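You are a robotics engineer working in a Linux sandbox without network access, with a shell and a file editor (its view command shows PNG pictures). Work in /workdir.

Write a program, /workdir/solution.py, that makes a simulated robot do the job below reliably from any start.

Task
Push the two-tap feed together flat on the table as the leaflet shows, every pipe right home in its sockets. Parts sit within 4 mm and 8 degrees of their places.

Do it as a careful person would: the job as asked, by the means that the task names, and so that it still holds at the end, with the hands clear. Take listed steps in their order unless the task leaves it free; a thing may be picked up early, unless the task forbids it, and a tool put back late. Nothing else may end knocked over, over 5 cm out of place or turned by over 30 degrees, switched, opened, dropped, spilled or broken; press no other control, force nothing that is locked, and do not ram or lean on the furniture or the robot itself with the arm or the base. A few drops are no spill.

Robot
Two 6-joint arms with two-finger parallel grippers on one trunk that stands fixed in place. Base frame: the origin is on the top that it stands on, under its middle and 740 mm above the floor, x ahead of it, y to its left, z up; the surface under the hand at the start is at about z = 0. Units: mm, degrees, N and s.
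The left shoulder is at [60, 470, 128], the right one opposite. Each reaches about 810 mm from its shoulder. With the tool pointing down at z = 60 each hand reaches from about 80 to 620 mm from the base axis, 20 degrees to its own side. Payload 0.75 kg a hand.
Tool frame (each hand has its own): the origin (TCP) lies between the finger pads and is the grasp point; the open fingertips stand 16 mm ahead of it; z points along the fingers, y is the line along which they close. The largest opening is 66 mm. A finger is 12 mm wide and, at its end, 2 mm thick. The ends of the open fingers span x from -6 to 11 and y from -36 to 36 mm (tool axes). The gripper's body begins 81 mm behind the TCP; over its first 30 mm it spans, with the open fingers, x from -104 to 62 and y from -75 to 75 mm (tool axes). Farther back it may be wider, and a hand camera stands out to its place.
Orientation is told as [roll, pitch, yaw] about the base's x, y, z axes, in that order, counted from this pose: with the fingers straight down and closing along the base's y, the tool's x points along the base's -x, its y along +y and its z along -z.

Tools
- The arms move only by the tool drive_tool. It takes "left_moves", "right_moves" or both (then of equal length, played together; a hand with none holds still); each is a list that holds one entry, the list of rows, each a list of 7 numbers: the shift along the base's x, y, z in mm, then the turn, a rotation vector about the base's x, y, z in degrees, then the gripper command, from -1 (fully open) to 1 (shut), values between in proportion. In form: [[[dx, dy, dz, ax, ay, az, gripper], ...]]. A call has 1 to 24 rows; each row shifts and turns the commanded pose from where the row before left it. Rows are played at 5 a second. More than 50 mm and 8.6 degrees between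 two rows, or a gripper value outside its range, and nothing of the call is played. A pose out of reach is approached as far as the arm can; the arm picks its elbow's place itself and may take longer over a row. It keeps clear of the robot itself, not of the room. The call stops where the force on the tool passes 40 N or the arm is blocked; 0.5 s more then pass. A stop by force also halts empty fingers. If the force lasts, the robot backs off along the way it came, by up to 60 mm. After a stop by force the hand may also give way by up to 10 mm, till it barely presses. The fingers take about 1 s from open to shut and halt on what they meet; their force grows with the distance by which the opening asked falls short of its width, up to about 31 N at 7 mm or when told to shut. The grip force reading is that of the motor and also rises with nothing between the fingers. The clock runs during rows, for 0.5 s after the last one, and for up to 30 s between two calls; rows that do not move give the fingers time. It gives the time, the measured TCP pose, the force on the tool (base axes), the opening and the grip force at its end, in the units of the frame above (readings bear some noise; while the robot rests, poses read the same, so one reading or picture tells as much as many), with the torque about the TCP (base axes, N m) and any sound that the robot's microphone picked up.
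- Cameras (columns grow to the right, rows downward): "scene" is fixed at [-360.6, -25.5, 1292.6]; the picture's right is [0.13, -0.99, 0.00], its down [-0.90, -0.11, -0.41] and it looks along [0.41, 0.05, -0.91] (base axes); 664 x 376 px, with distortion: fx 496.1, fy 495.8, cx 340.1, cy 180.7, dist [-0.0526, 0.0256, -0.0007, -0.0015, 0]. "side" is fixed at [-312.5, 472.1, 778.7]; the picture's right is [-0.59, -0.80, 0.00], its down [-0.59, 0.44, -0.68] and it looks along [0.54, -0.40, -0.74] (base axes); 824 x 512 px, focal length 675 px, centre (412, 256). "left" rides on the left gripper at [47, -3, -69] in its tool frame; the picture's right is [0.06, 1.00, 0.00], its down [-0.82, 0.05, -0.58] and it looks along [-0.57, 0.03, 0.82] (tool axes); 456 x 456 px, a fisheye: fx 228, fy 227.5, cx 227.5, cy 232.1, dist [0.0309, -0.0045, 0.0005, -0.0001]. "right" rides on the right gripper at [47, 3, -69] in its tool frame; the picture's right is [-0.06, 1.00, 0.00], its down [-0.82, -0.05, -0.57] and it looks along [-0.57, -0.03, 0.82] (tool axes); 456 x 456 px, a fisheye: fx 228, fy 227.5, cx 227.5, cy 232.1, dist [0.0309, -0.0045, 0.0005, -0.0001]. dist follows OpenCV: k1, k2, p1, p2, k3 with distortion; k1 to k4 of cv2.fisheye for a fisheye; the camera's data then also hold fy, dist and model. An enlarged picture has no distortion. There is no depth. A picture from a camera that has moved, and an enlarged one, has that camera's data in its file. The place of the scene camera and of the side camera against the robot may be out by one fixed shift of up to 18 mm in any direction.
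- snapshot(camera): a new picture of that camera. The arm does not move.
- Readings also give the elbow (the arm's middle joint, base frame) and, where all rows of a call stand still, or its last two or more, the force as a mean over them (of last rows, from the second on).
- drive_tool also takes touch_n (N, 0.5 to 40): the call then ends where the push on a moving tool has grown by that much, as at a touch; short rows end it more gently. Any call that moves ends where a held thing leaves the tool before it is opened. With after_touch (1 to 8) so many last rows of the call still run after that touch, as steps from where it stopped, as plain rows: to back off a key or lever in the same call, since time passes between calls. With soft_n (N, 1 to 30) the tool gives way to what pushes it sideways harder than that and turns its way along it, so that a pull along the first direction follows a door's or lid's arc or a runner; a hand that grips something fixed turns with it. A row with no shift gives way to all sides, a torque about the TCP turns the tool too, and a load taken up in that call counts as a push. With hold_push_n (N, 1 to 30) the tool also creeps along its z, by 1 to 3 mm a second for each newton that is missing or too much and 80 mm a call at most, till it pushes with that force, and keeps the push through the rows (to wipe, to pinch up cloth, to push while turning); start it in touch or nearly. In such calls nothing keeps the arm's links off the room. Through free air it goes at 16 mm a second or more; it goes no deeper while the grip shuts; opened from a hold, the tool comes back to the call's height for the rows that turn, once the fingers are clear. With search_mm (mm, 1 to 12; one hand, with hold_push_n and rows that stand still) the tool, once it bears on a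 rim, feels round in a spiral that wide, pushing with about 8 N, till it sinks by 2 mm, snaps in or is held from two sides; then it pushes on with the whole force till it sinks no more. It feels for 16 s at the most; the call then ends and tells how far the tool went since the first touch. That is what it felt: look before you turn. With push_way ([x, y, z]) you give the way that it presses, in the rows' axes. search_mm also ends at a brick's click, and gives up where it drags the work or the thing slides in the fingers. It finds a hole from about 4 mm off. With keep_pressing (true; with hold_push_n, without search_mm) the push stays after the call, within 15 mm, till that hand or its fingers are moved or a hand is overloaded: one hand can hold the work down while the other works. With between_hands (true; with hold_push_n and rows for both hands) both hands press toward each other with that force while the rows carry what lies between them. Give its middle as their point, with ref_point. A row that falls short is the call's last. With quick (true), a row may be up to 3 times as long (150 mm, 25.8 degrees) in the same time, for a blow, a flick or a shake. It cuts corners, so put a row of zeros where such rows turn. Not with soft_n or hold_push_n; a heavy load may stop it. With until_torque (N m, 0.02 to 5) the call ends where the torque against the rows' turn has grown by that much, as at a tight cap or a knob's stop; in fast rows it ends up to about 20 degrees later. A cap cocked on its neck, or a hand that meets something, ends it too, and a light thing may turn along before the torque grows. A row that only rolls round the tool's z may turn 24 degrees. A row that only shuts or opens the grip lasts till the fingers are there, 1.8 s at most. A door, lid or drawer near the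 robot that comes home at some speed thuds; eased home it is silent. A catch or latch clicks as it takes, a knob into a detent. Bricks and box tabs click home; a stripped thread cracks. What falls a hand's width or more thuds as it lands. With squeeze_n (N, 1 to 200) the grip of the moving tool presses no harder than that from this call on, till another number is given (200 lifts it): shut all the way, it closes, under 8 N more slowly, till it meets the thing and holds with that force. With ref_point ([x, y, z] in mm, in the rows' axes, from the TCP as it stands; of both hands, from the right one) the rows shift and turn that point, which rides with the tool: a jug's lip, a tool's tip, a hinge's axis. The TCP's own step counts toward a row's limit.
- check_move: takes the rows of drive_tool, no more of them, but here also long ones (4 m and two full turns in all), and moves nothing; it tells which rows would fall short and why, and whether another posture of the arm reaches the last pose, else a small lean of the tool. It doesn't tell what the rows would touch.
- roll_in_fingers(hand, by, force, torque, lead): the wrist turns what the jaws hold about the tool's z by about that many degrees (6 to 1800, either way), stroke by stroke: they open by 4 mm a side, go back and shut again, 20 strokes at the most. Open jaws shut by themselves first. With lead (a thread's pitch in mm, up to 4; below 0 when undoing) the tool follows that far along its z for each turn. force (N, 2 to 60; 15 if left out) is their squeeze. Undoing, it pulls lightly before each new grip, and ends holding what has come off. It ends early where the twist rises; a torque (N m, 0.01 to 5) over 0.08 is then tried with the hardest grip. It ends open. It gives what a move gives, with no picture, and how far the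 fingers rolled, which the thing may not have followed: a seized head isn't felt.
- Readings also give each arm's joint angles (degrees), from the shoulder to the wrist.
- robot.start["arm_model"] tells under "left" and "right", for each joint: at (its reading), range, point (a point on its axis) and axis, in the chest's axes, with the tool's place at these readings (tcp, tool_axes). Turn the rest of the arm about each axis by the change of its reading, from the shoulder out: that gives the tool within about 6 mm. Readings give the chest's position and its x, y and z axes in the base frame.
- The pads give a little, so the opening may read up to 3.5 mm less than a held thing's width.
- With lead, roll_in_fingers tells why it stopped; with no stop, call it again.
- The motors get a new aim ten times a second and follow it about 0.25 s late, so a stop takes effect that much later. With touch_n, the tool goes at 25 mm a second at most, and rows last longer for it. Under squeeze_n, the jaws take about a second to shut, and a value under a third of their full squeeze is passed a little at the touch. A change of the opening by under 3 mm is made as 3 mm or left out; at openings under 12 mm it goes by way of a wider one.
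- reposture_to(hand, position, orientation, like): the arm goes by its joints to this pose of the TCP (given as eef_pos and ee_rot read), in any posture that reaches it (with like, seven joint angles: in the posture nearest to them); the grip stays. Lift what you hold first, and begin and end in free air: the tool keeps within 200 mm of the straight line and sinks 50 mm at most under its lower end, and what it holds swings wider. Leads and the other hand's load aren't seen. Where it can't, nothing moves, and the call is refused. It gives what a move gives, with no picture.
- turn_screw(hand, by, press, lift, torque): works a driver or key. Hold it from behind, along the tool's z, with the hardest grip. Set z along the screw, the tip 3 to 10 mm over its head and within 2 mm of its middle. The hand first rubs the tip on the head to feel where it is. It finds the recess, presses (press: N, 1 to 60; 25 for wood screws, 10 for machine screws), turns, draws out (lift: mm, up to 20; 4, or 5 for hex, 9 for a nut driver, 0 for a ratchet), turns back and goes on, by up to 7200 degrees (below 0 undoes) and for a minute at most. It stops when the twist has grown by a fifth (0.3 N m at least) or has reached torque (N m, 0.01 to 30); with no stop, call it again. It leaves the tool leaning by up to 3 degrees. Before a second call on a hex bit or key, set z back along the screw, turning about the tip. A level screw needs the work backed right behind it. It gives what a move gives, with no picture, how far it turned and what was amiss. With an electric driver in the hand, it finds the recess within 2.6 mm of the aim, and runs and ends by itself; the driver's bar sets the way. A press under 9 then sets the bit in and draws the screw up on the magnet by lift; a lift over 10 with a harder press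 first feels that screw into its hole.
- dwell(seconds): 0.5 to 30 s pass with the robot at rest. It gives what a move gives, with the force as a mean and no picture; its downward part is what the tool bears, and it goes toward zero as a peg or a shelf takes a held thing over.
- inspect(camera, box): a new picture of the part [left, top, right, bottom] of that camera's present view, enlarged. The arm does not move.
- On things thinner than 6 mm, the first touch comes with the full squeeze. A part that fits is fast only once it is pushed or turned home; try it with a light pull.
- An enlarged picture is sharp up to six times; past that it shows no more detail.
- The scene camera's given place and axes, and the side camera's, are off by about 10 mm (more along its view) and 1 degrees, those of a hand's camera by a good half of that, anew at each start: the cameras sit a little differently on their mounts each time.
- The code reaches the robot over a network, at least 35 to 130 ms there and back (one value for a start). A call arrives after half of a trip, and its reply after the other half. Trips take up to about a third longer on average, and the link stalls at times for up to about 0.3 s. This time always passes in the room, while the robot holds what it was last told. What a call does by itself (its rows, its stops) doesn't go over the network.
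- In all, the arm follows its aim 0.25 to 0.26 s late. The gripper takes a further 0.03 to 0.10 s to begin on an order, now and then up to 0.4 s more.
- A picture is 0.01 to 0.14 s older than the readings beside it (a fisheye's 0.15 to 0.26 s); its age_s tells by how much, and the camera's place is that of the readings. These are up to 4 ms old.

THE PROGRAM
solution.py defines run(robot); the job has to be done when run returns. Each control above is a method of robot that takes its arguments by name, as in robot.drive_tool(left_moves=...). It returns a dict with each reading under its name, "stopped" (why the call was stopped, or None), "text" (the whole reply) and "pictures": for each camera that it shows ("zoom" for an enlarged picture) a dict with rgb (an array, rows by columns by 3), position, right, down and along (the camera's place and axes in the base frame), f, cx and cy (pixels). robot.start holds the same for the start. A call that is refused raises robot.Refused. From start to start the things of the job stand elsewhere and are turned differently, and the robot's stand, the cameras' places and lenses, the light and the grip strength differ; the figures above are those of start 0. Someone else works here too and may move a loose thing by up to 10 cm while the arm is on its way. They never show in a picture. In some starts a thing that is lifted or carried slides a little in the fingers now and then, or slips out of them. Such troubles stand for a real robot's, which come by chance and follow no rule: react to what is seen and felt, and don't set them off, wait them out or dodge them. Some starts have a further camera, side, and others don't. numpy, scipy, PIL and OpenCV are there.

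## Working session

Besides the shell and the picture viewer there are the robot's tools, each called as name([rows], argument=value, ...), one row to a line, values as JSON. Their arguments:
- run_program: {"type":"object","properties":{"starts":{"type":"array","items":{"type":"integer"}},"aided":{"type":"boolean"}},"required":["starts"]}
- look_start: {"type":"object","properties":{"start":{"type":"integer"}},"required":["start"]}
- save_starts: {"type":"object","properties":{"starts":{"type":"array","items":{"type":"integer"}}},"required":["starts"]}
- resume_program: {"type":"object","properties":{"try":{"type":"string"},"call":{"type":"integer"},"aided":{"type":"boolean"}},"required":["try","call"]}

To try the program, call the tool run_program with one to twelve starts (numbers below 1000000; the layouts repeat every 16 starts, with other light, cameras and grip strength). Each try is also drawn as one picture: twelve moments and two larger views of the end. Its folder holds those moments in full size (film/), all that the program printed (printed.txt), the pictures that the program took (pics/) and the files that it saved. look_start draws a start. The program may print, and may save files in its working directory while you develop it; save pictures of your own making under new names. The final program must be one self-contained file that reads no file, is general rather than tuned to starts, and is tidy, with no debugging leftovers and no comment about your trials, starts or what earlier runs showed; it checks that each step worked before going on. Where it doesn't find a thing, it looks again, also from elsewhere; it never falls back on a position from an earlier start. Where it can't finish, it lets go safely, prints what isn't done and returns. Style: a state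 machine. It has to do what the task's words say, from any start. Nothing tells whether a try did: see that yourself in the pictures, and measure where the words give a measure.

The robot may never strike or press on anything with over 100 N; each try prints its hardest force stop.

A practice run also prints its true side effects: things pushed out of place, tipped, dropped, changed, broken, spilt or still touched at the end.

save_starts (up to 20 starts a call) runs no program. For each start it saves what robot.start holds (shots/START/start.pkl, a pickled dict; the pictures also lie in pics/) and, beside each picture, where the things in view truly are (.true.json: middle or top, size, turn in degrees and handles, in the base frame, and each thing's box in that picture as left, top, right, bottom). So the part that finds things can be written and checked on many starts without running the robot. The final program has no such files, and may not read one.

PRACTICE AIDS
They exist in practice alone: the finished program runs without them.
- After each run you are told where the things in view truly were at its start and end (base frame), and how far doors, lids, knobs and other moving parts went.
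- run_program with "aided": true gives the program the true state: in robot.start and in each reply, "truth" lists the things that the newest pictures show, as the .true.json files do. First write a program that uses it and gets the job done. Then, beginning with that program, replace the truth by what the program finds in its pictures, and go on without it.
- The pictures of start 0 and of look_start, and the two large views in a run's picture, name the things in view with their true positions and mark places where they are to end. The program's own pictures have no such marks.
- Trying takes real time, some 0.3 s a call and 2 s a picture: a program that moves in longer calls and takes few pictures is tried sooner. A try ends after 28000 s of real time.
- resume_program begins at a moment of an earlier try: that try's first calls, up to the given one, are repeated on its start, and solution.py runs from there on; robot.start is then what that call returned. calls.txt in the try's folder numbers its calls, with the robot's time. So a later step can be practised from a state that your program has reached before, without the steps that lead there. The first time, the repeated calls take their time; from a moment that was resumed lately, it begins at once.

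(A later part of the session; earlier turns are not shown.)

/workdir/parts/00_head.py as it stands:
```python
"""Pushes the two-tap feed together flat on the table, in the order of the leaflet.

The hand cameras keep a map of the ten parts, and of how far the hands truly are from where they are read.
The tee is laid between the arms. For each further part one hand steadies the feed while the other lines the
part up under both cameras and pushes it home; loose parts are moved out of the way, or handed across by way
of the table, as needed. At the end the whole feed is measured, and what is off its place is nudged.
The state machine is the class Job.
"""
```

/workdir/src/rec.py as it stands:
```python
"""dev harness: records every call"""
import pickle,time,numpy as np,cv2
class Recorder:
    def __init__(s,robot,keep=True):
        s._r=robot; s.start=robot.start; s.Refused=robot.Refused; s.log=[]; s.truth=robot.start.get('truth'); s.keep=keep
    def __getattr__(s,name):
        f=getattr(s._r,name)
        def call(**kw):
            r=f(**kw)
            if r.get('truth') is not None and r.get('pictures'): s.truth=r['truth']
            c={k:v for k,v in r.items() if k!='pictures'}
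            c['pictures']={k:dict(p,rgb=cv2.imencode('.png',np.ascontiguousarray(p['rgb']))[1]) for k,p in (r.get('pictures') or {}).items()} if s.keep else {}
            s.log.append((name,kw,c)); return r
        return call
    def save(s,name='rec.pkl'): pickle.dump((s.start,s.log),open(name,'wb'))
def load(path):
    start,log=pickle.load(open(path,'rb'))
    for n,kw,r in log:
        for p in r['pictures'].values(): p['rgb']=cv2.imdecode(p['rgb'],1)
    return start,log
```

```bash
cd /workdir; cat parts/70_planning.py parts/80_rig.py
```

```text
# ---------------------------------------------------------------- planning

HOVER, LEAD_IN, TRAVEL_ROOM, TIGHTEST = 65.0, 12.0, 15.0, -6.0
FIXED_BALLS = np.vstack([MAST_BALLS, COLUMN_BALLS, PLINTH_BALLS]) + [0, 0, 0, 6]
FINGERS = 2 * len(FINGER_BALLS)


class Setback(Exception):
    """Something did not go as planned; the job goes on from what is then seen."""


def above(T, distance=HOVER):
    return T @ frame(-distance * EZ)


def resting(arm):
    return arm.joints_to(frame((230, 345 * arm.side, 175), tool_axes(-60 * arm.side, 10)))


class Grip:
    """An arm's hold across a part, `back` mm behind one of its ports; facing 0 looks out of that port."""

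    def __init__(self, arm, shape, port, back, facing, lean, spare=10, roll=0):
        self.arm, self.port, self.opening = arm, port, 2 * (shape.radius + spare)
        self.T = (shape.ports[port] @ frame(-back * EX, rot(roll * EX) @ tool_axes(facing, lean))
                  @ frame((-PAD_X, 0, shape.radius - 21 - abs(roll) / 7)))


def carrying_grips(arms, shape):
    """All ways to carry a part, the most upright first."""
    ports = range(len(shape.ports))
    middle = [(0, shape.reach)] if shape.is_pipe or shape is SOCKET else [(port, 15) for port in ports]
    ends = [(port, 18 if shape.is_pipe else 9) for port in ports]
    kinds = [(middle, 10, 0)] + [(middle + ends, 5, roll) for roll in (0, 12, -12, 22, -22, 30, -30)]
    return [Grip(arm, shape, port, back, facing, lean, spare, roll) for places, spare, roll in kinds
            for lean in (0, 15, -15, 30) for port, back in places for facing in (0, 180) for arm in arms]


class Step:
    """One part of the leaflet: where it goes, against the tee's frame, and what is held while it goes on."""

    def __init__(self, name, shape, side=0, port=0, parent=None, parent_port=0, steady=None):
        self.name, self.shape, self.side, self.port = name, shape, side, port
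        self.parent, self.parent_port, self.steady = parent, parent_port, steady
        self.part, self.place, self.depth = None, np.eye(4), 0.0
        if parent:
            self.depth = shape.depths[port] + parent.shape.depths[parent_port]
            mouth = parent.place @ parent.shape.ports[parent_port]
            self.place = mouth @ flat(-self.depth, 0, 0, 180) @ inverse(shape.ports[port])

    def backed_off(self, distance):
        return shifted(self.place, -distance * (self.place @ self.shape.ports[self.port])[:3, 0])

    def shortfall(self, part):
        """How far a part, with the pipe between it and the steadied fitting, is from being home."""
        place = self.steady.part.T @ inverse(self.steady.place) @ self.place
        return (place - part.T)[:3, 3] @ (place @ self.shape.ports[self.port])[:3, 0]

    def holds(self, arms):
        """Pairs of a grip that pushes the part on and a grip that steadies the feed, the best first."""
        back = 2 * self.shape.reach - 20 if self.shape.is_pipe else 11 if self.shape is ELBOW else 24
        for lean, other_lean, other_back in [(25, 25, 15), (25, 32, 9), (17, 32, 9), (10, 36, 7)]:
            for arm, other in (arms, arms[::-1]):
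                if self.side * arm.side >= 0:
                    port = self.steady.port if self.steady.parent else int(other.side > 0)
                    yield (Grip(arm, self.shape, self.port, back, 0, lean),
                           Grip(other, self.steady.shape, port, other_back, 180, other_lean))


def leaflet_steps():
    sides = {"left": 1, "right": -1}
    tee = Step("tee", TEE)
    runs = [Step(f"{name} long pipe", LONG_PIPE, side, 0, tee, int(side > 0), tee) for name, side in sides.items()]
    elbows = [Step(f"{name} elbow", ELBOW, run.side, int(run.side > 0), run, 1, tee) for name, run in zip(sides, runs)]
    drops = [Step(f"{name} short pipe", SHORT_PIPE, elbow.side, 0, elbow, 1 - elbow.port, elbow)
             for name, elbow in zip(sides, elbows)]
    sockets = [Step(f"{name} socket", SOCKET, drop.side, 0, drop, 1, drop.parent) for name, drop in zip(sides, drops)]
    return [tee, *runs, *elbows, *drops, *sockets, Step("branch pipe", SHORT_PIPE, 0, 0, tee, 2, tee)]


class Planner:
    """Finds grips, places and routes that keep clear of the robot, the leaflet and the parts."""

    def __init__(self, world):
        self.map, self.arms, self.random = world, world.arms, np.random.default_rng(0)
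        self.table, self.shunned = (-400, 700), []

    def other(self, arm):
        return self.arms[arm is self.arms[0]]

    def obstacles(self, arm, but=(), at_rest=False):
        other = self.other(arm)
        return np.vstack([FIXED_BALLS, other.balls(resting(other) if at_rest else None) + [0, 0, 0, 3]]
                         + [part.balls for part in self.map.known if part not in but and part.arm is not arm])

    def room(self, arm, joints, opening, obstacles, load=NO_BALLS, floor=-np.inf):
        """The distance to spare round an arm and its load. There may be a wall behind the leaflet."""
        stretch = 2 * (np.minimum(joints - JOINT_RANGE[:, 0], JOINT_RANGE[:, 1] - joints).min() + 1)
        if stretch < -8:
            return stretch
        balls = np.vstack([arm.balls(joints, opening), placed(arm.tool_at(joints), load)])
        heights = balls[:, 2] - balls[:, 3]
        return min(stretch, gaps(balls, obstacles).min(), heights.min() - floor,
                   heights[FINGERS:FINGERS + len(PALM_BALLS)].min() - 34,
                   (self.on_table(balls.T) - balls[:, 3]).min() + Leaflet.DEPTH,
                   self.map.leaflet.gap(balls) - 12 if self.map.leaflet else np.inf)

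    def has_room(self, grip, T, obstacles, spare):
        return all(self.room(grip.arm, grip.arm.joints_to(above(T @ grip.T, height)), grip.opening, obstacles) > spare
                   for height in (0, HOVER, 15, 35))

    def can_take(self, grip, T, obstacles, spare=2.0):
        """Whether a grip has room on a part at T, and has not failed to get there before."""
        failed = any(arm is grip.arm and length(difference(T @ grip.T, pose)) < 8 for arm, pose in self.shunned)
        return not failed and self.has_room(grip, T, obstacles, spare)

    def route(self, arm, goal):
        """Joint angles that lead through free air to the joint angles `goal`."""
        obstacles, start = self.obstacles(arm), arm.joints
        load = placed(arm.held.local, arm.held.shape.balls) if arm.held else NO_BALLS
        opening = max(arm.opening, (1 - arm.grip) * FULL_OPENING / 2)
        ends = [(q, self.room(arm, q, opening, obstacles, load, 32)) for q in (start, goal)]

        def travel(a, b):
            return length((a - b) * [8, 8, 6, 3, 3, 2])

        def free(q):
            needed = min([TRAVEL_ROOM] + [room - 2 + 0.08 * travel(q, end) for end, room in ends])
            return self.room(arm, q, opening, obstacles, load, 32) > needed

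        for attempt in range(600 if ends[1][1] > TIGHTEST - 3 else 0):
            spread, path = 15 + 0.25 * attempt, [goal]
            if attempt:
                offset = spread * (self.random.normal(size=3) * [1, 1, 0.4] + 0.8 * EZ)
                shares = np.sort(self.random.uniform(-0.3, 1.3, 2)).clip(0, 1)
                path = [arm.joints_to(shifted(arm.tool_at(start + share * (goal - start)), offset))
                        for share in shares] + path
            if all(map(free, path)) and all(free(q) for a, b in zip([start] + path, path)
                                            for q in np.linspace(a, b, int(travel(a, b) / 20) + 2)[1:-1]):
                return path
        raise Setback(f"no free way for the {arm.name} arm")

    def hands_for(self, step, origin):
        """The room to spare and the two grips with which a step is best done."""
        options = []
        for grip, steady in step.holds(self.arms):
            holding = origin @ step.steady.place @ steady.T
            poses = [origin @ step.backed_off(distance) @ grip.T for distance in (-4, step.depth + LEAD_IN)]
            rooms = []
            for T in (holding, above(holding)):
                joints = steady.arm.joints_to(T)
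                others = np.vstack([FIXED_BALLS, steady.arm.balls(joints, steady.opening)])
                rooms += [self.room(steady.arm, joints, steady.opening, FIXED_BALLS)]
                rooms += [self.room(grip.arm, grip.arm.joints_to(pose), grip.opening, others)
                          for pose in poses + [above(pose) for pose in poses]]
            options.append((min(rooms), grip, steady))
            if min(rooms) > 4:
                break
        return max(options, key=lambda option: option[0])

    def choose_origin(self, steps):
        """The place for the tee, on the table between the arms, that leaves the hands most room."""

        def merit(origin):
            rooms = [min(self.hands_for(step, origin)[0], 8) for step in steps[1:]]
            return (sum(rooms) + 5 * min(rooms) - 0.05 * abs(origin[0, 3] - 150)
                    + min(0, self.on_table(origin[:2, 3])))

        return max((flat(x, 0, FITTING_RADIUS, -90) for x in range(110, 241, 10)), key=merit)

    def note_table(self):
        standing = np.concatenate([part.balls[:, 0] for part in self.map.known] + [[0, self.map.leaflet.T[0, 3]]])
        self.table = standing.min(), standing.max()

    def on_table(self, point):
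        """How far a point lies within the strip on which things were seen to stand."""
        return np.minimum(point[0] - self.table[0], self.table[1] - point[0])

    def zone(self, step, origin):
        """Balls that cover what a step's part and the fingers pass through."""
        if step.parent is None:
            return placed(origin, step.shape.balls)
        _, grip, steady = self.hands_for(step, origin)
        places = [origin @ step.backed_off(distance) for distance in (0, step.depth + LEAD_IN)]
        hands = [(grip, T) for T in places] + [(steady, origin @ step.steady.place)]
        return np.vstack([placed(T, step.shape.balls) for T in places]
                         + [arm_balls(T @ hold.T, T[:3, 3], hold.opening)[:FINGERS] for hold, T in hands])

    def fitting_grips(self, step, origin):
        """The grips with which a part can be brought to its place."""
        if step.parent is None:
            return [grip for grip in carrying_grips(self.arms, TEE)[:36] if self.can_take(grip, origin, FIXED_BALLS)]
        grip = self.hands_for(step, origin)[1]
        turned = copy.copy(grip)
        turned.T, turned.port = flat(0, 0, 0, 180) @ grip.T, 1
        return [grip, turned] if step.shape.is_pipe else [grip]

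    def first_fit(self, grips, part, T):
        """The first of the grips that can take the part if it lies at T."""
        obstacles = {arm: self.obstacles(arm, [part], at_rest=True) for arm in self.arms}
        return next((grip for grip in grips if self.can_take(grip, T, obstacles[grip.arm])), None)

    def transfer(self, part, zone, near, next_grips=None):
        """A grip, of the nearer arm if it can be, and a place to which it can carry a part; or None."""
        for spare in (2, -2, TIGHTEST):
            choices = [self.usable_grips(arm, part, spare) for arm in self.arms[::1 if part.T[1, 3] > 0 else -1]]
            if any(choices):
                break
        return next(filter(None, (self.find_place(part, grips, zone, near, next_grips) for grips in choices)), None)

    def usable_grips(self, arm, part, spare):
        obstacles = self.obstacles(arm, [part], at_rest=True)
        grips = (grip for grip in carrying_grips([arm], part.shape) if self.can_take(grip, part.T, obstacles, spare))
        return list(itertools.islice(grips, 4))

    def find_place(self, part, grips, zone, near, next_grips=None, spare=5):
        """One of the grips and a free place outside `zone`, from where one of `next_grips` can take the part."""
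        obstacles = {arm: self.obstacles(arm, [part], at_rest=True) for arm in self.arms}
        taken = np.vstack([zone + [0, 0, 0, 28], FIXED_BALLS + [0, 0, 0, 25]]
                          + [other.balls + [0, 0, 0, 26] for other in self.map.known if other is not part])
        spots = [spot for spot in itertools.product(range(-100, 400, 20), range(-380, 381, 20))
                 if grips and self.on_table(spot) > 12 and gaps(np.array([[*spot, 16, 13]]), taken).min() > 0]
        for spot in sorted(spots, key=lambda spot: length(near[:2] - spot)):
            for turn in sorted(range(-180, 180, 30), key=abs):
                T = flat(*spot, part.shape.radius, heading(part.T[:3, 0]) + turn)
                balls = placed(T, part.shape.balls)
                if (gaps(balls, taken).min() < 0 or self.map.leaflet.gap(balls) < 45
                        or self.on_table(balls.T).min() < -5):
                    continue
                if next_grips is None or any(self.can_take(grip, T, obstacles[grip.arm], 8) for grip in next_grips):
                    for grip in grips:
                        if self.can_take(grip, T, obstacles[grip.arm], spare):
                            return grip, T
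        return None

    def view_of(self, arm, point, height):
        """Joint angles, near the present ones, at which the camera looks down on a point; or None."""
        obstacles = self.obstacles(arm, at_rest=True)
        views = [arm.joints_to(frame(np.r_[point[:2], height] - back * toward(facing), tool_axes(facing, lean)))
                 for facing in range(0, 360, 30) for back, lean in ((55, 25), (-70, 10))]
        views.sort(key=lambda joints: np.abs(joints - arm.joints).sum())
        return next((joints for joints in views if self.room(arm, joints, FULL_OPENING, obstacles) > 12), None)


# ---------------------------------------------------------------- moving, looking, taking and letting go

class Rig:
    """Moves the arms and looks through their cameras, keeping the map up to date."""

    def __init__(self, robot):
        self.robot = robot
        self.arms = [Arm(name, index, robot.start) for index, name in enumerate(("left", "right"))]
        self.map = Map(self.arms)
        self.planner = Planner(self.map)

    def play(self, rows, **options):
        """Plays each given arm's rows, all together."""
        count = max(map(len, rows.values()))
        rows = {arm: own + [arm.still()] * (count - len(own)) for arm, own in rows.items()}
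        for first in range(0, count, 24):
            try:
                reply = self.robot.drive_tool(**options, **{arm.name + "_moves": [own[first:first + 24]]
                                                            for arm, own in rows.items()})
                trouble = reply["stopped"] or next((key for key in reply if "out of reach" in key), None)
            except self.robot.Refused as refusal:
                reply, trouble = self.robot.dwell(seconds=0.5), refusal
            for arm in self.arms:
                arm.read(reply)
                if arm.held and arm.opening < 2 * arm.held.shape.radius - 8:
                    part = self.map.detach(arm)
                    trouble = f"the {part.shape.name} has left the {arm.name} hand"
                    if not part.fitted:
                        self.map.lose(part)
            if trouble:
                for arm in rows:
                    arm.command = arm.joints
                raise Setback(f"a move was cut short: {trouble}")

    def follow(self, arm, path, pace):
        self.play({arm: arm.rows(path, pace)})
        arm.learn()

    def travel(self, arm, joints):
        if np.abs(joints - arm.joints).max() > 1:
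            self.follow(arm, self.planner.route(arm, joints), 35)

    def rest(self, arm):
        if np.abs(resting(arm) - arm.joints).max() > 4:
            self.travel(arm, resting(arm))

    def reach(self, arm, T, tolerance=1.5, tries=3, pace=18):
        """Goes straight to T, in several tries if need be; returns by how much it is still missed."""
        for _ in range(tries):
            self.follow(arm, [arm.joints_to(T)], pace)
            miss = difference(T, arm.tool)
            miss = max(length(miss[:3]), length(miss[3:]))
            if miss < tolerance or miss > 15:
                break
        return miss

    def press(self, paths, pace):
        """Leads tools through poses that they may be kept from; the push grows only with the way that is left."""
        self.play({arm: arm.rows([arm.joints_to(T) for T in poses], pace) for arm, poses in paths.items()})

    def relax(self, *arms):
        """Takes the strain out of arms that have been pushing."""
        self.play({arm: arm.rows_to(arm.joints - arm.sag) for arm in arms})

    def shoot(self, arm):
        shot = self.robot.snapshot(camera=arm.name)["pictures"][arm.name]
        arm.read_picture(shot)
        picture = Picture(shot, arm)
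        picture.classify(self.map.hidden)
        return picture

    def look(self, *arms, search=SEARCH):
        pictures = [self.shoot(arm) for arm in arms]
        self.map.observe(pictures, search=search)
        return pictures

    def look_at(self, arm, point, height):
        """Looks down on a point of the table, if the arm can get there; returns the pictures taken."""
        joints = self.planner.view_of(arm, point, height)
        if joints is None:
            return []
        self.rest(self.planner.other(arm))
        self.travel(arm, joints)
        return self.look(arm)

    def take(self, grip, part):
        """Makes sure from above that a part is still there, and shuts the fingers on it."""
        arm, name, planned = grip.arm, part.shape.name, part.T
        arm.open_to(grip.opening)
        for height in (HOVER, HOVER - 15):
            self.travel(arm, arm.joints_to(above(part.T @ grip.T, height)))
            self.look(arm)
            if part.local is None or length(difference(part.T, planned)) > 20:
                raise Setback(f"the {name} is not where it was")
            if part.seen > 15 and part.agreement > 0.3:
                break
        else:
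            raise Setback(f"the {name} is not clearly seen")
        if part.loose and not self.planner.has_room(grip, part.T, self.planner.obstacles(arm, [part]), TIGHTEST - 1):
            raise Setback(f"there is no room for the fingers round the {name}")
        pose = part.T @ grip.T
        self.planner.shunned.append((arm, pose))
        if self.reach(arm, above(pose, 32), 4, 2) > 12 or self.reach(arm, pose) > 3 and self.reach(arm, pose, 3) > 4:
            raise Setback(f"the fingers did not get down to the {name}")
        self.planner.shunned.pop()
        arm.open_to(0)
        self.play({arm: [arm.still()]})
        if abs(arm.opening + 1.2 - 2 * part.shape.radius) > 2.8:
            raise Setback(f"the fingers missed the {name}")
        self.map.attach(part, arm)

    def rise(self, *arms):
        self.play({arm: arm.rows([arm.joints_to(above(arm.tool))], 18) for arm in arms})
        for arm in arms:
            arm.learn()

    def open_fingers(self, arm):
        if arm.held:
            self.map.detach(arm)
        arm.open_to(np.clip(arm.opening + 16, 46, FULL_OPENING))
        self.play({arm: [arm.still()]})

    def let_go(self, *arms):
        for arm in arms:
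            self.open_fingers(arm)
        self.rise(*arms)

    def carry_to(self, arm, T):
        """Takes what an arm holds through the air, and looks whether it has slid in the fingers."""
        self.travel(arm, arm.joints_to(T))
        self.map.blur(arm.held, SLIDE_SPREAD)
        self.look(arm)

    def put(self, grip, T):
        """Lays what an arm holds on the table at T."""
        arm, part, pose = grip.arm, grip.arm.held, T @ grip.T
        self.carry_to(arm, above(pose))
        balls = placed(pose @ part.local, part.shape.balls)
        lowest = (balls[:, 2] - balls[:, 3]).min()
        pose = shifted(pose, np.r_[(T - pose @ part.local)[:2, 3], max(-0.5 - lowest, -3)])
        if gaps(placed(T, part.shape.balls), self.planner.obstacles(arm)).min() < 5:
            raise Setback(f"the place for the {part.shape.name} is not free")
        self.reach(arm, above(pose, 15), tries=1)
        self.reach(arm, pose, 2.5, 2)
        self.let_go(arm)
        self.look(arm)
```

```bash
cd /workdir; cat parts/90_job.py; cat src/harness.py; cat solution.py
```

```text
# ---------------------------------------------------------------- the job, as a state machine

VIEWS = np.array([(230, 200, 215, 180, 20), (200, 260, 190, 100, 25), (230, 200, 190, 0, 25),
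                  (230, 130, 180, -50, 25), (200, 130, 170, -130, 25), (170, 230, 170, -150, 25)], float)
WIGGLE = 0.8 * np.array([(0, 0), (1, 0), (0, 1), (-1, 0), (0, -1)])
ENTRY_HEIGHTS = (0.5, -1.5, 2.5, -3, 0.5, -1.5, 4, -3, 1.5)
MOST_OFFSET, MOST_SHORTFALL, MOST_SLIDE = 3.5, 3.0, 8.0
MOST_STATES, MOST_SETBACKS, MOST_NUDGES = 600, 30, 14


class Job:
    """Each state is a method that returns the next state. After a Setback the next state is `recover`."""

    def __init__(self, robot):
        self.rig = Rig(robot)
        self.map, self.planner, self.arms = self.rig.map, self.rig.planner, self.rig.arms
        self.steps = leaflet_steps()
        self.origin = self.step = self.part = self.grip = self.steady = self.goal = self.joint = self.mouth = None
        self.setbacks = self.tries = self.nudges = 0
        self.checked = False

    def run(self, state):
        for _ in range(MOST_STATES):
            try:
                state = state()
            except Setback as setback:
                print("Setback:", setback)
                self.setbacks += 1
                state = self.recover
            if state is None or self.setbacks > MOST_SETBACKS:
                break
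        self.finish()

    @property
    def waiting(self):
        return [step for step in self.steps if step.part is None]

    def decide(self):
        """Chooses what to do next from what the map shows."""
        if not all(arm.calibrated for arm in self.arms):
            return self.calibrate
        if self.map.leaflet is None:
            return self.survey
        if self.origin is None:
            self.planner.note_table()
        for step in self.steps[1:]:
            if step.part and not step.part.fitted:
                step.part, self.checked = None, False
        if self.map.lost:
            return self.search
        self.locate_feed()
        if any(part.standing for part in self.map.known):
            return self.topple
        if not self.waiting:
            return self.inspect
        self.step = step = self.waiting[0]
        grips = self.planner.fitting_grips(step, self.origin)
        options = [(self.planner.first_fit(grips, part, part.T), part)
                   for part in self.map.known if part.loose and part.shape is step.shape]
        if not options:
            raise Setback(f"there is no loose part for the {step.name}")
        self.grip, self.part = min(options, key=lambda option: (option[0] is None, -step.side * option[1].T[1, 3]))
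        self.goal = self.origin
        if self.in_the_way(20):
            return self.clear
        if self.grip is None:
            return self.relay
        return self.fetch if step.parent else self.carry

    def locate_feed(self):
        """The feed's frame is chosen freely at first; from the first joint on it is the tee's own."""
        tee = self.map.parts[0]
        if self.origin is None:
            self.origin = self.planner.choose_origin(self.steps)
        if self.map.joints:
            self.origin = flat(*tee.T[:2, 3], FITTING_RADIUS, heading(tee.T[:3, 0]))
        else:
            miss = difference(tee.T, self.origin)
            self.steps[0].part = tee if length(miss[:2]) < 7 and abs(miss[5]) < 4 else None

    def in_the_way(self, margin):
        zone, used = self.planner.zone(self.step, self.origin), (self.part, self.steps[0].part)
        return [part for part in self.map.known
                if part.loose and part not in used and gaps(part.balls, zone).min() < margin]

    def kept_free(self, steps):
        return np.vstack([NO_BALLS] + [self.planner.zone(step, self.origin) for step in steps])

    # ------------------------------------------------------------ finding things

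    def view(self, arm, view):
        x, y, z, facing, lean = view + self.planner.random.normal(0, 6, 5) * bool(self.setbacks)
        self.rig.travel(arm, arm.joints_to(frame((x, y * arm.side, z), tool_axes(facing * arm.side, lean))))

    def calibrate(self):
        """Finds where each camera sits on its hand, and how far the hands are from where they are read."""
        pictures = []
        for view in VIEWS:
            for arm in sorted(self.arms, key=lambda arm: -arm.side * arm.tool[1, 3]):
                self.view(arm, view)
                pictures.append(self.rig.shoot(arm))
        for arm in self.arms:
            mount = find_mount(arm, [picture for picture in pictures if picture.arm is arm])
            if mount is None:
                raise Setback(f"the {arm.name} fingertips were not found in the pictures")
            arm.mount, arm.calibrated = mount, True
        for start in (50, 15):
            self.map.align(pictures, start)
        return self.decide

    def survey(self):
        """Finds the leaflet and the parts."""
        pictures = []
        for view in VIEWS[::-1]:
            for arm in self.arms:
                self.view(arm, view)
                pictures += self.rig.look(arm)
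        self.map.leaflet = Leaflet.find(pictures)
        if self.map.leaflet is None:
            raise Setback("the leaflet was not found")
        return self.decide

    def search(self):
        """Looks for a missing part round where it was last seen, and then farther and farther away."""
        part = self.map.lost[0]
        centre, spread = ((150, 0, 0), 150) if part.last_place is None else (part.last_place, 0)
        for attempt in range(14):
            point = centre + (spread + 20 * attempt) * self.planner.random.normal(size=3)
            point[:2] = np.clip(point[0], *self.planner.table), np.clip(point[1], -420, 420)
            for picture in self.rig.look_at(self.arms[int(point[1] < 0)], point, 130):
                self.map.seek_lost(picture)
            if part.local is not None:
                return self.decide
        raise Setback(f"a {part.shape.name} was not found")

    # ------------------------------------------------------------ moving loose parts

    def clear(self):
        """Plans to move a part out of the way, if it can be to where it is easy to take later."""
        for part in self.in_the_way(20):
            uses = [step for step in self.waiting if step.shape is part.shape and step.side * part.T[1, 3] >= 0]
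            wishes = [(self.waiting, self.planner.fitting_grips(step, self.origin)) for step in uses[:1]]
            for steps, next_grips in wishes + [(self.waiting, None), ([self.step], None)]:
                plan = self.planner.transfer(part, self.kept_free(steps), part.T[:3, 3], next_grips)
                if plan:
                    self.part, (self.grip, self.goal) = part, plan
                    return self.carry
        raise Setback(f"there is no room for the {self.step.name}")

    def relay(self):
        """Plans to move the next part to where it can be taken with the grip that fits it."""
        step = self.step
        near = (self.origin @ step.backed_off(60) if step.parent else self.origin)[:3, 3]
        plan = (self.planner.transfer(self.part, NO_BALLS, near, self.planner.fitting_grips(step, self.origin))
                or self.planner.transfer(self.part, placed(self.part.T, step.shape.balls), near))
        if not plan:
            raise Setback(f"the {step.name} cannot be taken where it lies")
        self.grip, self.goal = plan
        return self.carry

    def topple(self):
        """Takes a part that has fallen on its end, and puts it down so far tilted that it settles on its side."""
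        self.part = part = next(part for part in self.map.known if part.standing)
        back, facing = (14, 180) if (part.T @ part.shape.ports[0])[2, 0] > 0 else (2 * part.shape.reach - 14, 0)
        for turn, arm in itertools.product(range(0, 360, 30), self.arms):
            T = stepped(part.T, np.r_[0, 0, 0, turn * EZ])
            steep, self.grip = (Grip(arm, part.shape, 0, back, facing, lean) for lean in (50, 25))
            if self.planner.first_fit([steep], part, T):
                part.local = T
                self.rig.rest(self.planner.other(arm))
                self.rig.take(steep, part)
                self.rig.rise(arm)
                return self.lay_down
        raise Setback(f"the standing {part.shape.name} cannot be taken")

    def carry(self):
        """Moves a loose part to another place."""
        self.rig.rest(self.planner.other(self.grip.arm))
        self.rig.take(self.grip, self.part)
        self.rig.rise(self.grip.arm)
        self.rig.put(self.grip, self.goal)
        return self.decide

    # ------------------------------------------------------------ making a joint

    def aim(self, depth, aside=(0, 0)):
        """The pushing hand's pose with the part in line with the joint and `depth` mm into it."""
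        port = self.step.steady.part.T @ self.mouth
        axis = -port[:3, 0]
        across = unit(np.cross(EZ, axis))
        own = frame(port[:3, 3], np.column_stack([axis, across, np.cross(axis, across)])) @ frame((depth, *aside))
        return own @ inverse(self.part.local @ self.part.shape.ports[self.joint.port])

    @property
    def entry_height(self):
        """How far above the joint's axis the present try aims. A long pipe's end looks higher than it is."""
        return ENTRY_HEIGHTS[self.tries] - 2 * (self.joint.parent.shape is LONG_PIPE)

    def look_at_joint(self):
        """Measures the joint with both cameras, and notes where its mouth is against the steadied fitting."""
        for search in (SEARCH, WIDE_SEARCH):
            self.rig.look(self.grip.arm, self.steady.arm, search=search)
            if self.joint.parent.local is None:
                break
            if all(part.seen > 4 and part.agreement > 0.2 for part in (self.part, self.joint.parent)):
                self.mouth = inverse(self.step.steady.part.T) @ self.joint.frames()[1]
                return self.joint.state()
            for part in (self.part, self.step.steady.part):
                self.map.blur(part, SLIDE_SPREAD)
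        raise Setback(f"the joint of the {self.step.name} is not clearly seen")

    def fetch(self):
        """Picks up the next part with the grip that will push it on, and brings it above its joint."""
        arm, step, part = self.grip.arm, self.step, self.part
        _, pushing, self.steady = self.planner.hands_for(step, self.origin)
        self.rig.rest(self.steady.arm)
        self.rig.take(self.grip, part)
        if self.grip.port != step.port:
            part.local = part.local @ flat(0, 0, 0, 180)
        self.rig.rise(arm)
        self.joint, self.tries = Joint(part, step.port, step.parent.part, step.parent_port), 0
        self.rig.carry_to(arm, above(self.origin @ step.backed_off(step.depth + LEAD_IN) @ inverse(part.local)))
        slide = difference(inverse(part.local), pushing.T)
        if max(length(slide[:3]), length(slide[3:])) > MOST_SLIDE:
            raise Setback(f"the {step.name} has slid in the fingers")
        return self.hold

    def hold(self):
        """Steadies the feed with the other hand, and lowers the part before its joint."""
        part = self.step.steady.part
        if part.local is None or length(difference(part.T, self.origin @ self.step.steady.place)) > 20:
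            raise Setback(f"the {part.shape.name} is not where it was")
        self.rig.take(self.steady, part)
        self.raise_mouth()
        if self.in_the_way(2):
            raise Setback(f"something lies in the way of the {self.step.name}")
        self.rig.reach(self.grip.arm, self.aim(-LEAD_IN), 3.0, 2)
        return self.line_up

    def raise_mouth(self):
        """Lifts and tips the steadied fitting till a pipe's end is high enough for a fitting to go over it."""
        arm, height = self.steady.arm, 15 if self.part.shape.is_pipe else max(21, 19 - self.entry_height)
        for _ in range(3):
            self.look_at_joint()
            port = self.joint.frames()[1]
            missing = min(height - port[2, 3], 7)
            if missing < 1.2:
                break
            tip = np.degrees(0.6 * missing / max((port - arm.tool)[:3, 3] @ port[:3, 0], 60))
            self.rig.reach(arm, stepped(arm.tool, np.r_[0.4 * missing * EZ, tip * np.cross(port[:3, 0], EZ)]), 1.2, 2)

    def line_up(self):
        """Brings the part in line with the joint, just short of it."""
        _, offset, turn = self.look_at_joint()
        for _ in range(4):
            if length(offset) > 15:
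                break
            self.rig.reach(self.grip.arm, self.aim(-4), 1.4, 2, 5)
            _, offset, turn = self.look_at_joint()
            if length(offset) < 2.5 and length(turn) < 2:
                break
        if length(offset) > 5:
            raise Setback(f"the {self.step.name} does not come in line")
        return self.enter

    def enter(self):
        """Wiggles the part in by a few millimetres, allowing each time for how it has strayed."""
        arm, depth, aside = self.grip.arm, 0.0, np.array([0, self.entry_height])
        self.rig.reach(arm, self.aim(-1.5, aside), 1.2, 2, 2)
        for _ in range(3):
            goal, axis = self.aim(depth + 6.5, aside), self.joint.frames()[0][:3, 0]
            self.rig.press({arm: [self.aim(depth + 3.5, aside + wiggle) for wiggle in WIGGLE] + [goal]}, 2)
            arm.learn_across(goal, axis)
            depth = self.look_at_joint()[0]
            if depth > 3.2:
                return self.slide_on
        return self.back_off

    def back_off(self):
        """Draws the part back for a try at another height, since heights are hard to see from above."""
        self.tries += 1
        if self.tries == len(ENTRY_HEIGHTS):
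            raise Setback(f"the {self.step.name} does not go on")
        self.rig.reach(self.grip.arm, self.aim(-7), 2.0, 2, 5)
        self.raise_mouth()
        return self.line_up

    def slide_on(self):
        """Slides the part on in strokes. Where it binds, it is wiggled and the other hand leans against it."""
        arm, other = self.grip.arm, self.steady.arm
        anchor, axis, lean = other.tool, self.joint.frames()[0][:3, 0], 0.0
        for _ in range(8):
            if self.step.shortfall(self.part) < 8:
                break
            lean = np.clip(lean + 1.5 * (other.tool - anchor)[:3, 3] @ axis, 0, 30)
            depth = self.joint.state()[0] + min(self.step.shortfall(self.part) - 5, 9) + lean / 2
            wiggles = [self.aim(depth, 2 * wiggle) for wiggle in WIGGLE[1:] if lean > 3]
            self.rig.press({arm: wiggles + [self.aim(depth)], other: [shifted(anchor, -lean * axis)]}, 4)
        return self.push

    def push(self):
        """Pushes the part home, and harder each time that the pictures show it short."""
        arm, step = self.grip.arm, self.step
        for beyond in (3.5, 4.5, 6):
            self.rig.press({arm: [self.aim(self.joint.state()[0] + step.shortfall(self.part) + beyond)]}, 3)
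            self.rig.relax(arm, self.steady.arm)
            self.look_at_joint()
            if step.shortfall(self.part) < 1.0:
                break
        if step.shortfall(self.part) > 4:
            raise Setback(f"the {step.name} does not go home")
        return self.release

    def count_as_fitted(self):
        self.step.part = self.part
        self.map.join(self.joint)

    def release(self):
        self.count_as_fitted()
        self.rig.let_go(self.steady.arm, self.grip.arm)
        self.rig.look(*self.arms)
        return self.decide

    # ------------------------------------------------------------ checking the finished feed

    @property
    def ends(self):
        """The steps whose parts can be seen whole: the fittings and the branch pipe."""
        return [step for step in self.steps
                if step.part and step.part.fitted and (not step.shape.is_pipe or step.side == 0)]

    def faults(self, margin=0.0):
        """The parts that are not home, or not in their places against the tee."""
        return [step for step in self.ends[1:] if step.shortfall(step.part) > MOST_SHORTFALL - margin
                or length((step.part.T - self.origin @ step.place)[:2, 3]) > MOST_OFFSET - margin]

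    def correction(self, step):
        """The shift and turn that bring a part to its place in the frame that suits the whole feed best."""
        places, spots = np.array([(end.place[:3, 3], end.part.T[:3, 3]) for end in self.ends]).transpose(1, 0, 2)
        a, b = places - places.mean(0), spots - spots.mean(0)
        R = rot(heading((np.sum(a * b), np.cross(a, b)[:, 2].sum())) * EZ)
        best = frame(spots.mean(0) - R @ places.mean(0), R)
        if step.parent and step.shortfall(step.part) > 1.2:
            axis = (best @ step.place @ step.shape.ports[step.port])[:3, 0]
            best = shifted(best, axis * (step.shortfall(step.part) - (best @ step.place - step.part.T)[:3, 3] @ axis))
        return difference(best @ step.place, step.part.T) * [1, 1, 0, 0, 0, 1]

    def misfit(self, step):
        """How far a part is from its place, its turn counted by what it does to the parts beyond."""
        miss = self.correction(step)
        return length(miss[:2]) + {TEE: 130, ELBOW: 25}.get(step.shape, 0) * np.radians(abs(miss[5]))

    def inspect(self):
        """Measures the whole feed, and chooses a part to nudge if anything is amiss."""
        for arm in self.arms:
            for x, y in ((115, -45), (30, 15)):
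                self.rig.look_at(arm, apply(self.origin, (-x * arm.side, y, 0)), 90)
        if self.map.lost:
            return self.decide
        self.locate_feed()
        self.checked = True
        if not self.faults(1.3 * (1 - self.nudges / MOST_NUDGES)) or self.nudges == MOST_NUDGES:
            return None
        self.step = max(self.ends, key=self.misfit)
        return self.nudge

    def nudge(self):
        """Takes hold of a fitted part and moves it to its place."""
        self.nudges, self.checked, step = self.nudges + 1, False, self.step
        _, pushing, steady = self.planner.hands_for(step if step.parent else self.steps[-1], self.origin)
        self.part, self.grip = step.part, pushing if step.parent else steady
        arm = self.grip.arm
        self.rig.rest(self.planner.other(arm))
        self.rig.take(self.grip, self.part)
        for _ in range(3):
            self.rig.look(arm)
            if self.misfit(step) < 1.2:
                break
            self.rig.reach(arm, stepped(self.part.T, self.correction(step)) @ inverse(self.part.local), tries=1, pace=3)
        self.rig.let_go(arm)
        return self.decide

    # ------------------------------------------------------------ setbacks and the end

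    def recover(self):
        """Leaves a part in its joint if it is well in, else draws it back; then frees the hands and lifts them."""
        carrier = self.grip.arm if self.grip and self.grip.arm.held and not self.part.fitted else None
        if carrier and self.joint and self.joint.part is self.part and self.joint.parent.local is not None:
            depth, offset, _ = self.joint.state()
            if depth > 10 and length(offset) < 6:
                self.count_as_fitted()
                carrier = None
            elif depth > -5 and length(offset) < 10:
                back = -(depth + LEAD_IN) * self.joint.frames()[0][:3, 0]
                self.rig.reach(carrier, shifted(carrier.tool, back), 3.0, 2, 5)
        self.joint = None
        for arm in self.arms:
            if arm is not carrier and arm.grip > -1:
                self.rig.open_fingers(arm)
            if arm.tool[2, 3] < 55:
                self.rig.rise(arm)
        return self.lay_down if carrier else self.decide

    def lay_down(self):
        """Puts the part that is still in the hand on a free place."""
        for zone, spare in ((self.kept_free(self.waiting), 5), (NO_BALLS, 5), (NO_BALLS, TIGHTEST)):
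            plan = self.planner.find_place(self.part, [self.grip], zone, self.part.T[:3, 3], spare=spare)
            if plan:
                self.rig.rest(self.planner.other(self.grip.arm))
                self.rig.put(*plan)
                return self.decide
        raise Setback(f"there is no place for the {self.part.shape.name}")

    def finish(self):
        """Leaves the hands empty and clear, and tells what is not done."""
        for _ in range(3):
            try:
                if self.recover() == self.lay_down:
                    self.lay_down()
                for arm in self.arms:
                    self.rig.rest(arm)
                break
            except Setback as setback:
                print("Setback:", setback)
        undone = [f"the {step.name} is not fitted" for step in self.waiting]
        if self.checked:
            undone += [f"the {step.name} is not right in its place" for step in self.faults()]
        elif not undone:
            undone = ["the feed has not been measured"]
        print("Not done: " + "; ".join(undone) if undone else "The feed is together.")


def run(robot):
    job = Job(robot)
    job.run(job.decide)
"""development wrapper round the program: logs, checkpoints, overlays, resume"""
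import sys,os,glob,pickle,copyreg,time,importlib,traceback,gzip
import numpy as np,cv2
sys.path[:0]=['/workdir/src','/workdir/tmp']
import rec,dv
def program(text=None):
    import types
    m=types.ModuleType('feed'); sys.modules['feed']=m
    src=text or ''.join(open(f).read() for f in sorted(glob.glob('/workdir/parts/*.py')))
    open('/workdir/tmp/feed_cat.py','w').write(src)
    exec(compile(src,'/workdir/tmp/feed_cat.py','exec'),m.__dict__)
    copyreg.pickle(m.Shape,lambda s:(shape_named,(s.name,)))
    return m
def shape_named(n): return [s for s in sys.modules['feed'].KIT if s.name==n][0]
def dump(job):
    r=job.rig.robot; job.rig.robot=None
    try: return pickle.dumps(job)
    finally: job.rig.robot=r
def joint_text(j):
    d,o,t=j.state(); return 'depth %.1f off %s turn %s'%(d,o,t)
def feed_text(F,job):
    tee=job.steps[0].part
    if tee is None or tee.local is None: return ''
    o=F.flat(*tee.T[:2,3],16,F.heading(tee.T[:3,0])); out='tee %s %.1f '%(o[:2,3],F.heading(o[:3,0]))
    for s in job.steps[1:]:
        if s.part is not None and s.part.local is not None and s.steady.part is not None and s.steady.part.local is not None and (not s.shape.is_pipe or not any(c.parent is s and c.part for c in job.steps)):
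            d=F.difference(F.inverse(o)@s.part.T,s.place); out+=' %s %.1f(%.1f,%.1f,%.1f)'%(''.join(w[0] for w in s.name.split()),s.shortfall(s.part),d[0],d[1],d[5])
    return out
def instrument(F,R,verbose=1,stop=None,save=True):
    """prints states and looks; keeps checkpoints"""
    R.points=[]; R.looks=0; R.job=None; t0=time.time()
    def wrap(name):
        f=getattr(F.Job,name)
        def g(self):
            R.job=self; R.points.append((len(R.log),name,dump(self)))
            print('[%d] %s %s %s %s  (%.0fs)'%(len(R.log),name.upper(),self.step.name if self.step else '',self.part.shape.name if self.part else '',self.grip.arm.name if self.grip else '',time.time()-t0),feed_text(F,self) if name in('decide','finish','nudge') else '')
            if stop and stop(self,name): return None
            return f(self)
        g.__name__=name; setattr(F.Job,name,g)
    for n in STATES:
        if hasattr(F.Job,n): wrap(n)
    look=F.Rig.look
    def look2(self,*arms,**kw):
        pics=look(self,*arms,**kw); job=R.job; M=self.map
        if save:
            os.makedirs('ov',exist_ok=True)
            for k,p in enumerate(pics): cv2.imwrite('ov/%04d_%s.jpg'%(len(R.log)-len(pics)+k,p.arm.name),dv.overlay(M,p,2,gamma=.8))
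        if verbose>0:
            s='   look %d %s'%(len(R.log),'+'.join(a.name[0] for a in arms))
            if job.part is not None and job.part.local is not None:
                s+=' seen %d/%.2f'%(job.part.seen,job.part.agreement)
                if job.joint and job.joint.part is job.part and job.part.arm and job.joint.parent.local is not None: s+=' '+joint_text(job.joint)+' z %.1f'%job.joint.frames()[1][2,3]+' par %d/%.2f'%(job.joint.parent.seen,job.joint.parent.agreement)
                elif R.truth: s+=' err %s'%dv.part_error(job.part,R.truth)
            print(s,'known',len(M.known))
        return pics
    F.Rig.look=look2
    if verbose>1:
        follow=F.Rig.follow
        def follow2(self,arm,path,pace):
            follow(self,arm,path,pace); r=R.log[-1][2]
            print('     move %d %s n=%d miss %s F %s'%(len(R.log),arm.name[0],len(path),F.difference(arm.tool,arm.tool_at(path[-1])),np.array(r[arm.name+'_contact_force'])))
        F.Rig.follow=follow2
STATES='calibrate survey decide search clear relay topple carry fetch hold line_up enter back_off slide_on push release finish recover inspect nudge lay_down'.split()
def run(robot,verbose=1,stop=None,resume=None,patch=None,text=None):
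    F=program(text); R=rec.Recorder(robot); out=sys.stdout; sys.stdout=open('log.txt','w'); t0=time.time()
    if patch: patch(F,R)
    instrument(F,R,verbose,stop)
    try:
        if resume:
            path,call=resume; _,name,blob=[p for p in pickle.load(gzip.open(path+'/points.pkl')) if p[0]==call][-1]
            job=pickle.loads(blob); job.rig.robot=R; R.log+=[('pad',{},{'pictures':{}})]*call; job.run(getattr(job,name))
        else: F.run(R)
    except Exception: print(traceback.format_exc())
    finally:
        R.save(); pickle.dump(R.points,gzip.open('points.pkl','wb',1))
        job=R.job; M=job.map
        line='END %ds calls %d setbacks %d nudges %d known %d %s'%(time.time()-t0,len(R.log),job.setbacks,job.nudges,len(M.known),feed_text(F,job)); print(line)
        if R.truth:
            import judge; things=[]
            for cam in [c for c in('scene','side','left','right') if c in robot.start['pictures'] or c=='scene']:
                things+=[t for t in robot.snapshot(camera=cam)['truth'] if not any(t['centre']==u['centre'] for u in things)]
            print(judge.judge(things))
        sys.stdout.close(); sys.stdout=out
        L=[l for l in open('log.txt').read().split('\n') if l and l[0] not in '[ ']
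        print('\n'.join(l[:260] for l in (L if len(L)<9 else L[:4]+['...']+L[-4:])))
import sys; sys.path.insert(0,'/workdir/src')
import harness
def run(robot): harness.run(robot,verbose=2)
```

```bash
cd /workdir; tail -c 60 parts/00_head.py | cat -A | tail -3; head -c 80 parts/10_geometry.py | cat -A | head -3; cp -r parts tmp/parts_038; cat parts/*.py > solution.py; python -c "
import importlib.util,sys
s=importlib.util.spec_from_file_location('s','solution.py'); m=importlib.util.module_from_spec(s); s.loader.exec_module(m); print(m.run)"; grep -n "open(\|pickle\|/workdir\|truth\|import " solution.py; awk 'length>120' solution.py | wc -l; ls runs | tail -12
```

```text
ts place is nudged.$
The state machine is the class Job.$
"""$
import copy$
import itertools$
$
<function run at 0x7feb35cacae0>
9:import copy
10:import itertools
12:import cv2
13:import numpy as np
14:from scipy.ndimage import gaussian_filter1d
0
034_start4101
035_start30
036_start4101
037_start30
038_start5200
038_start5201
038_start5202
038_start5203
038_start5204
038_start5205
038_start5206
038_start5207
```

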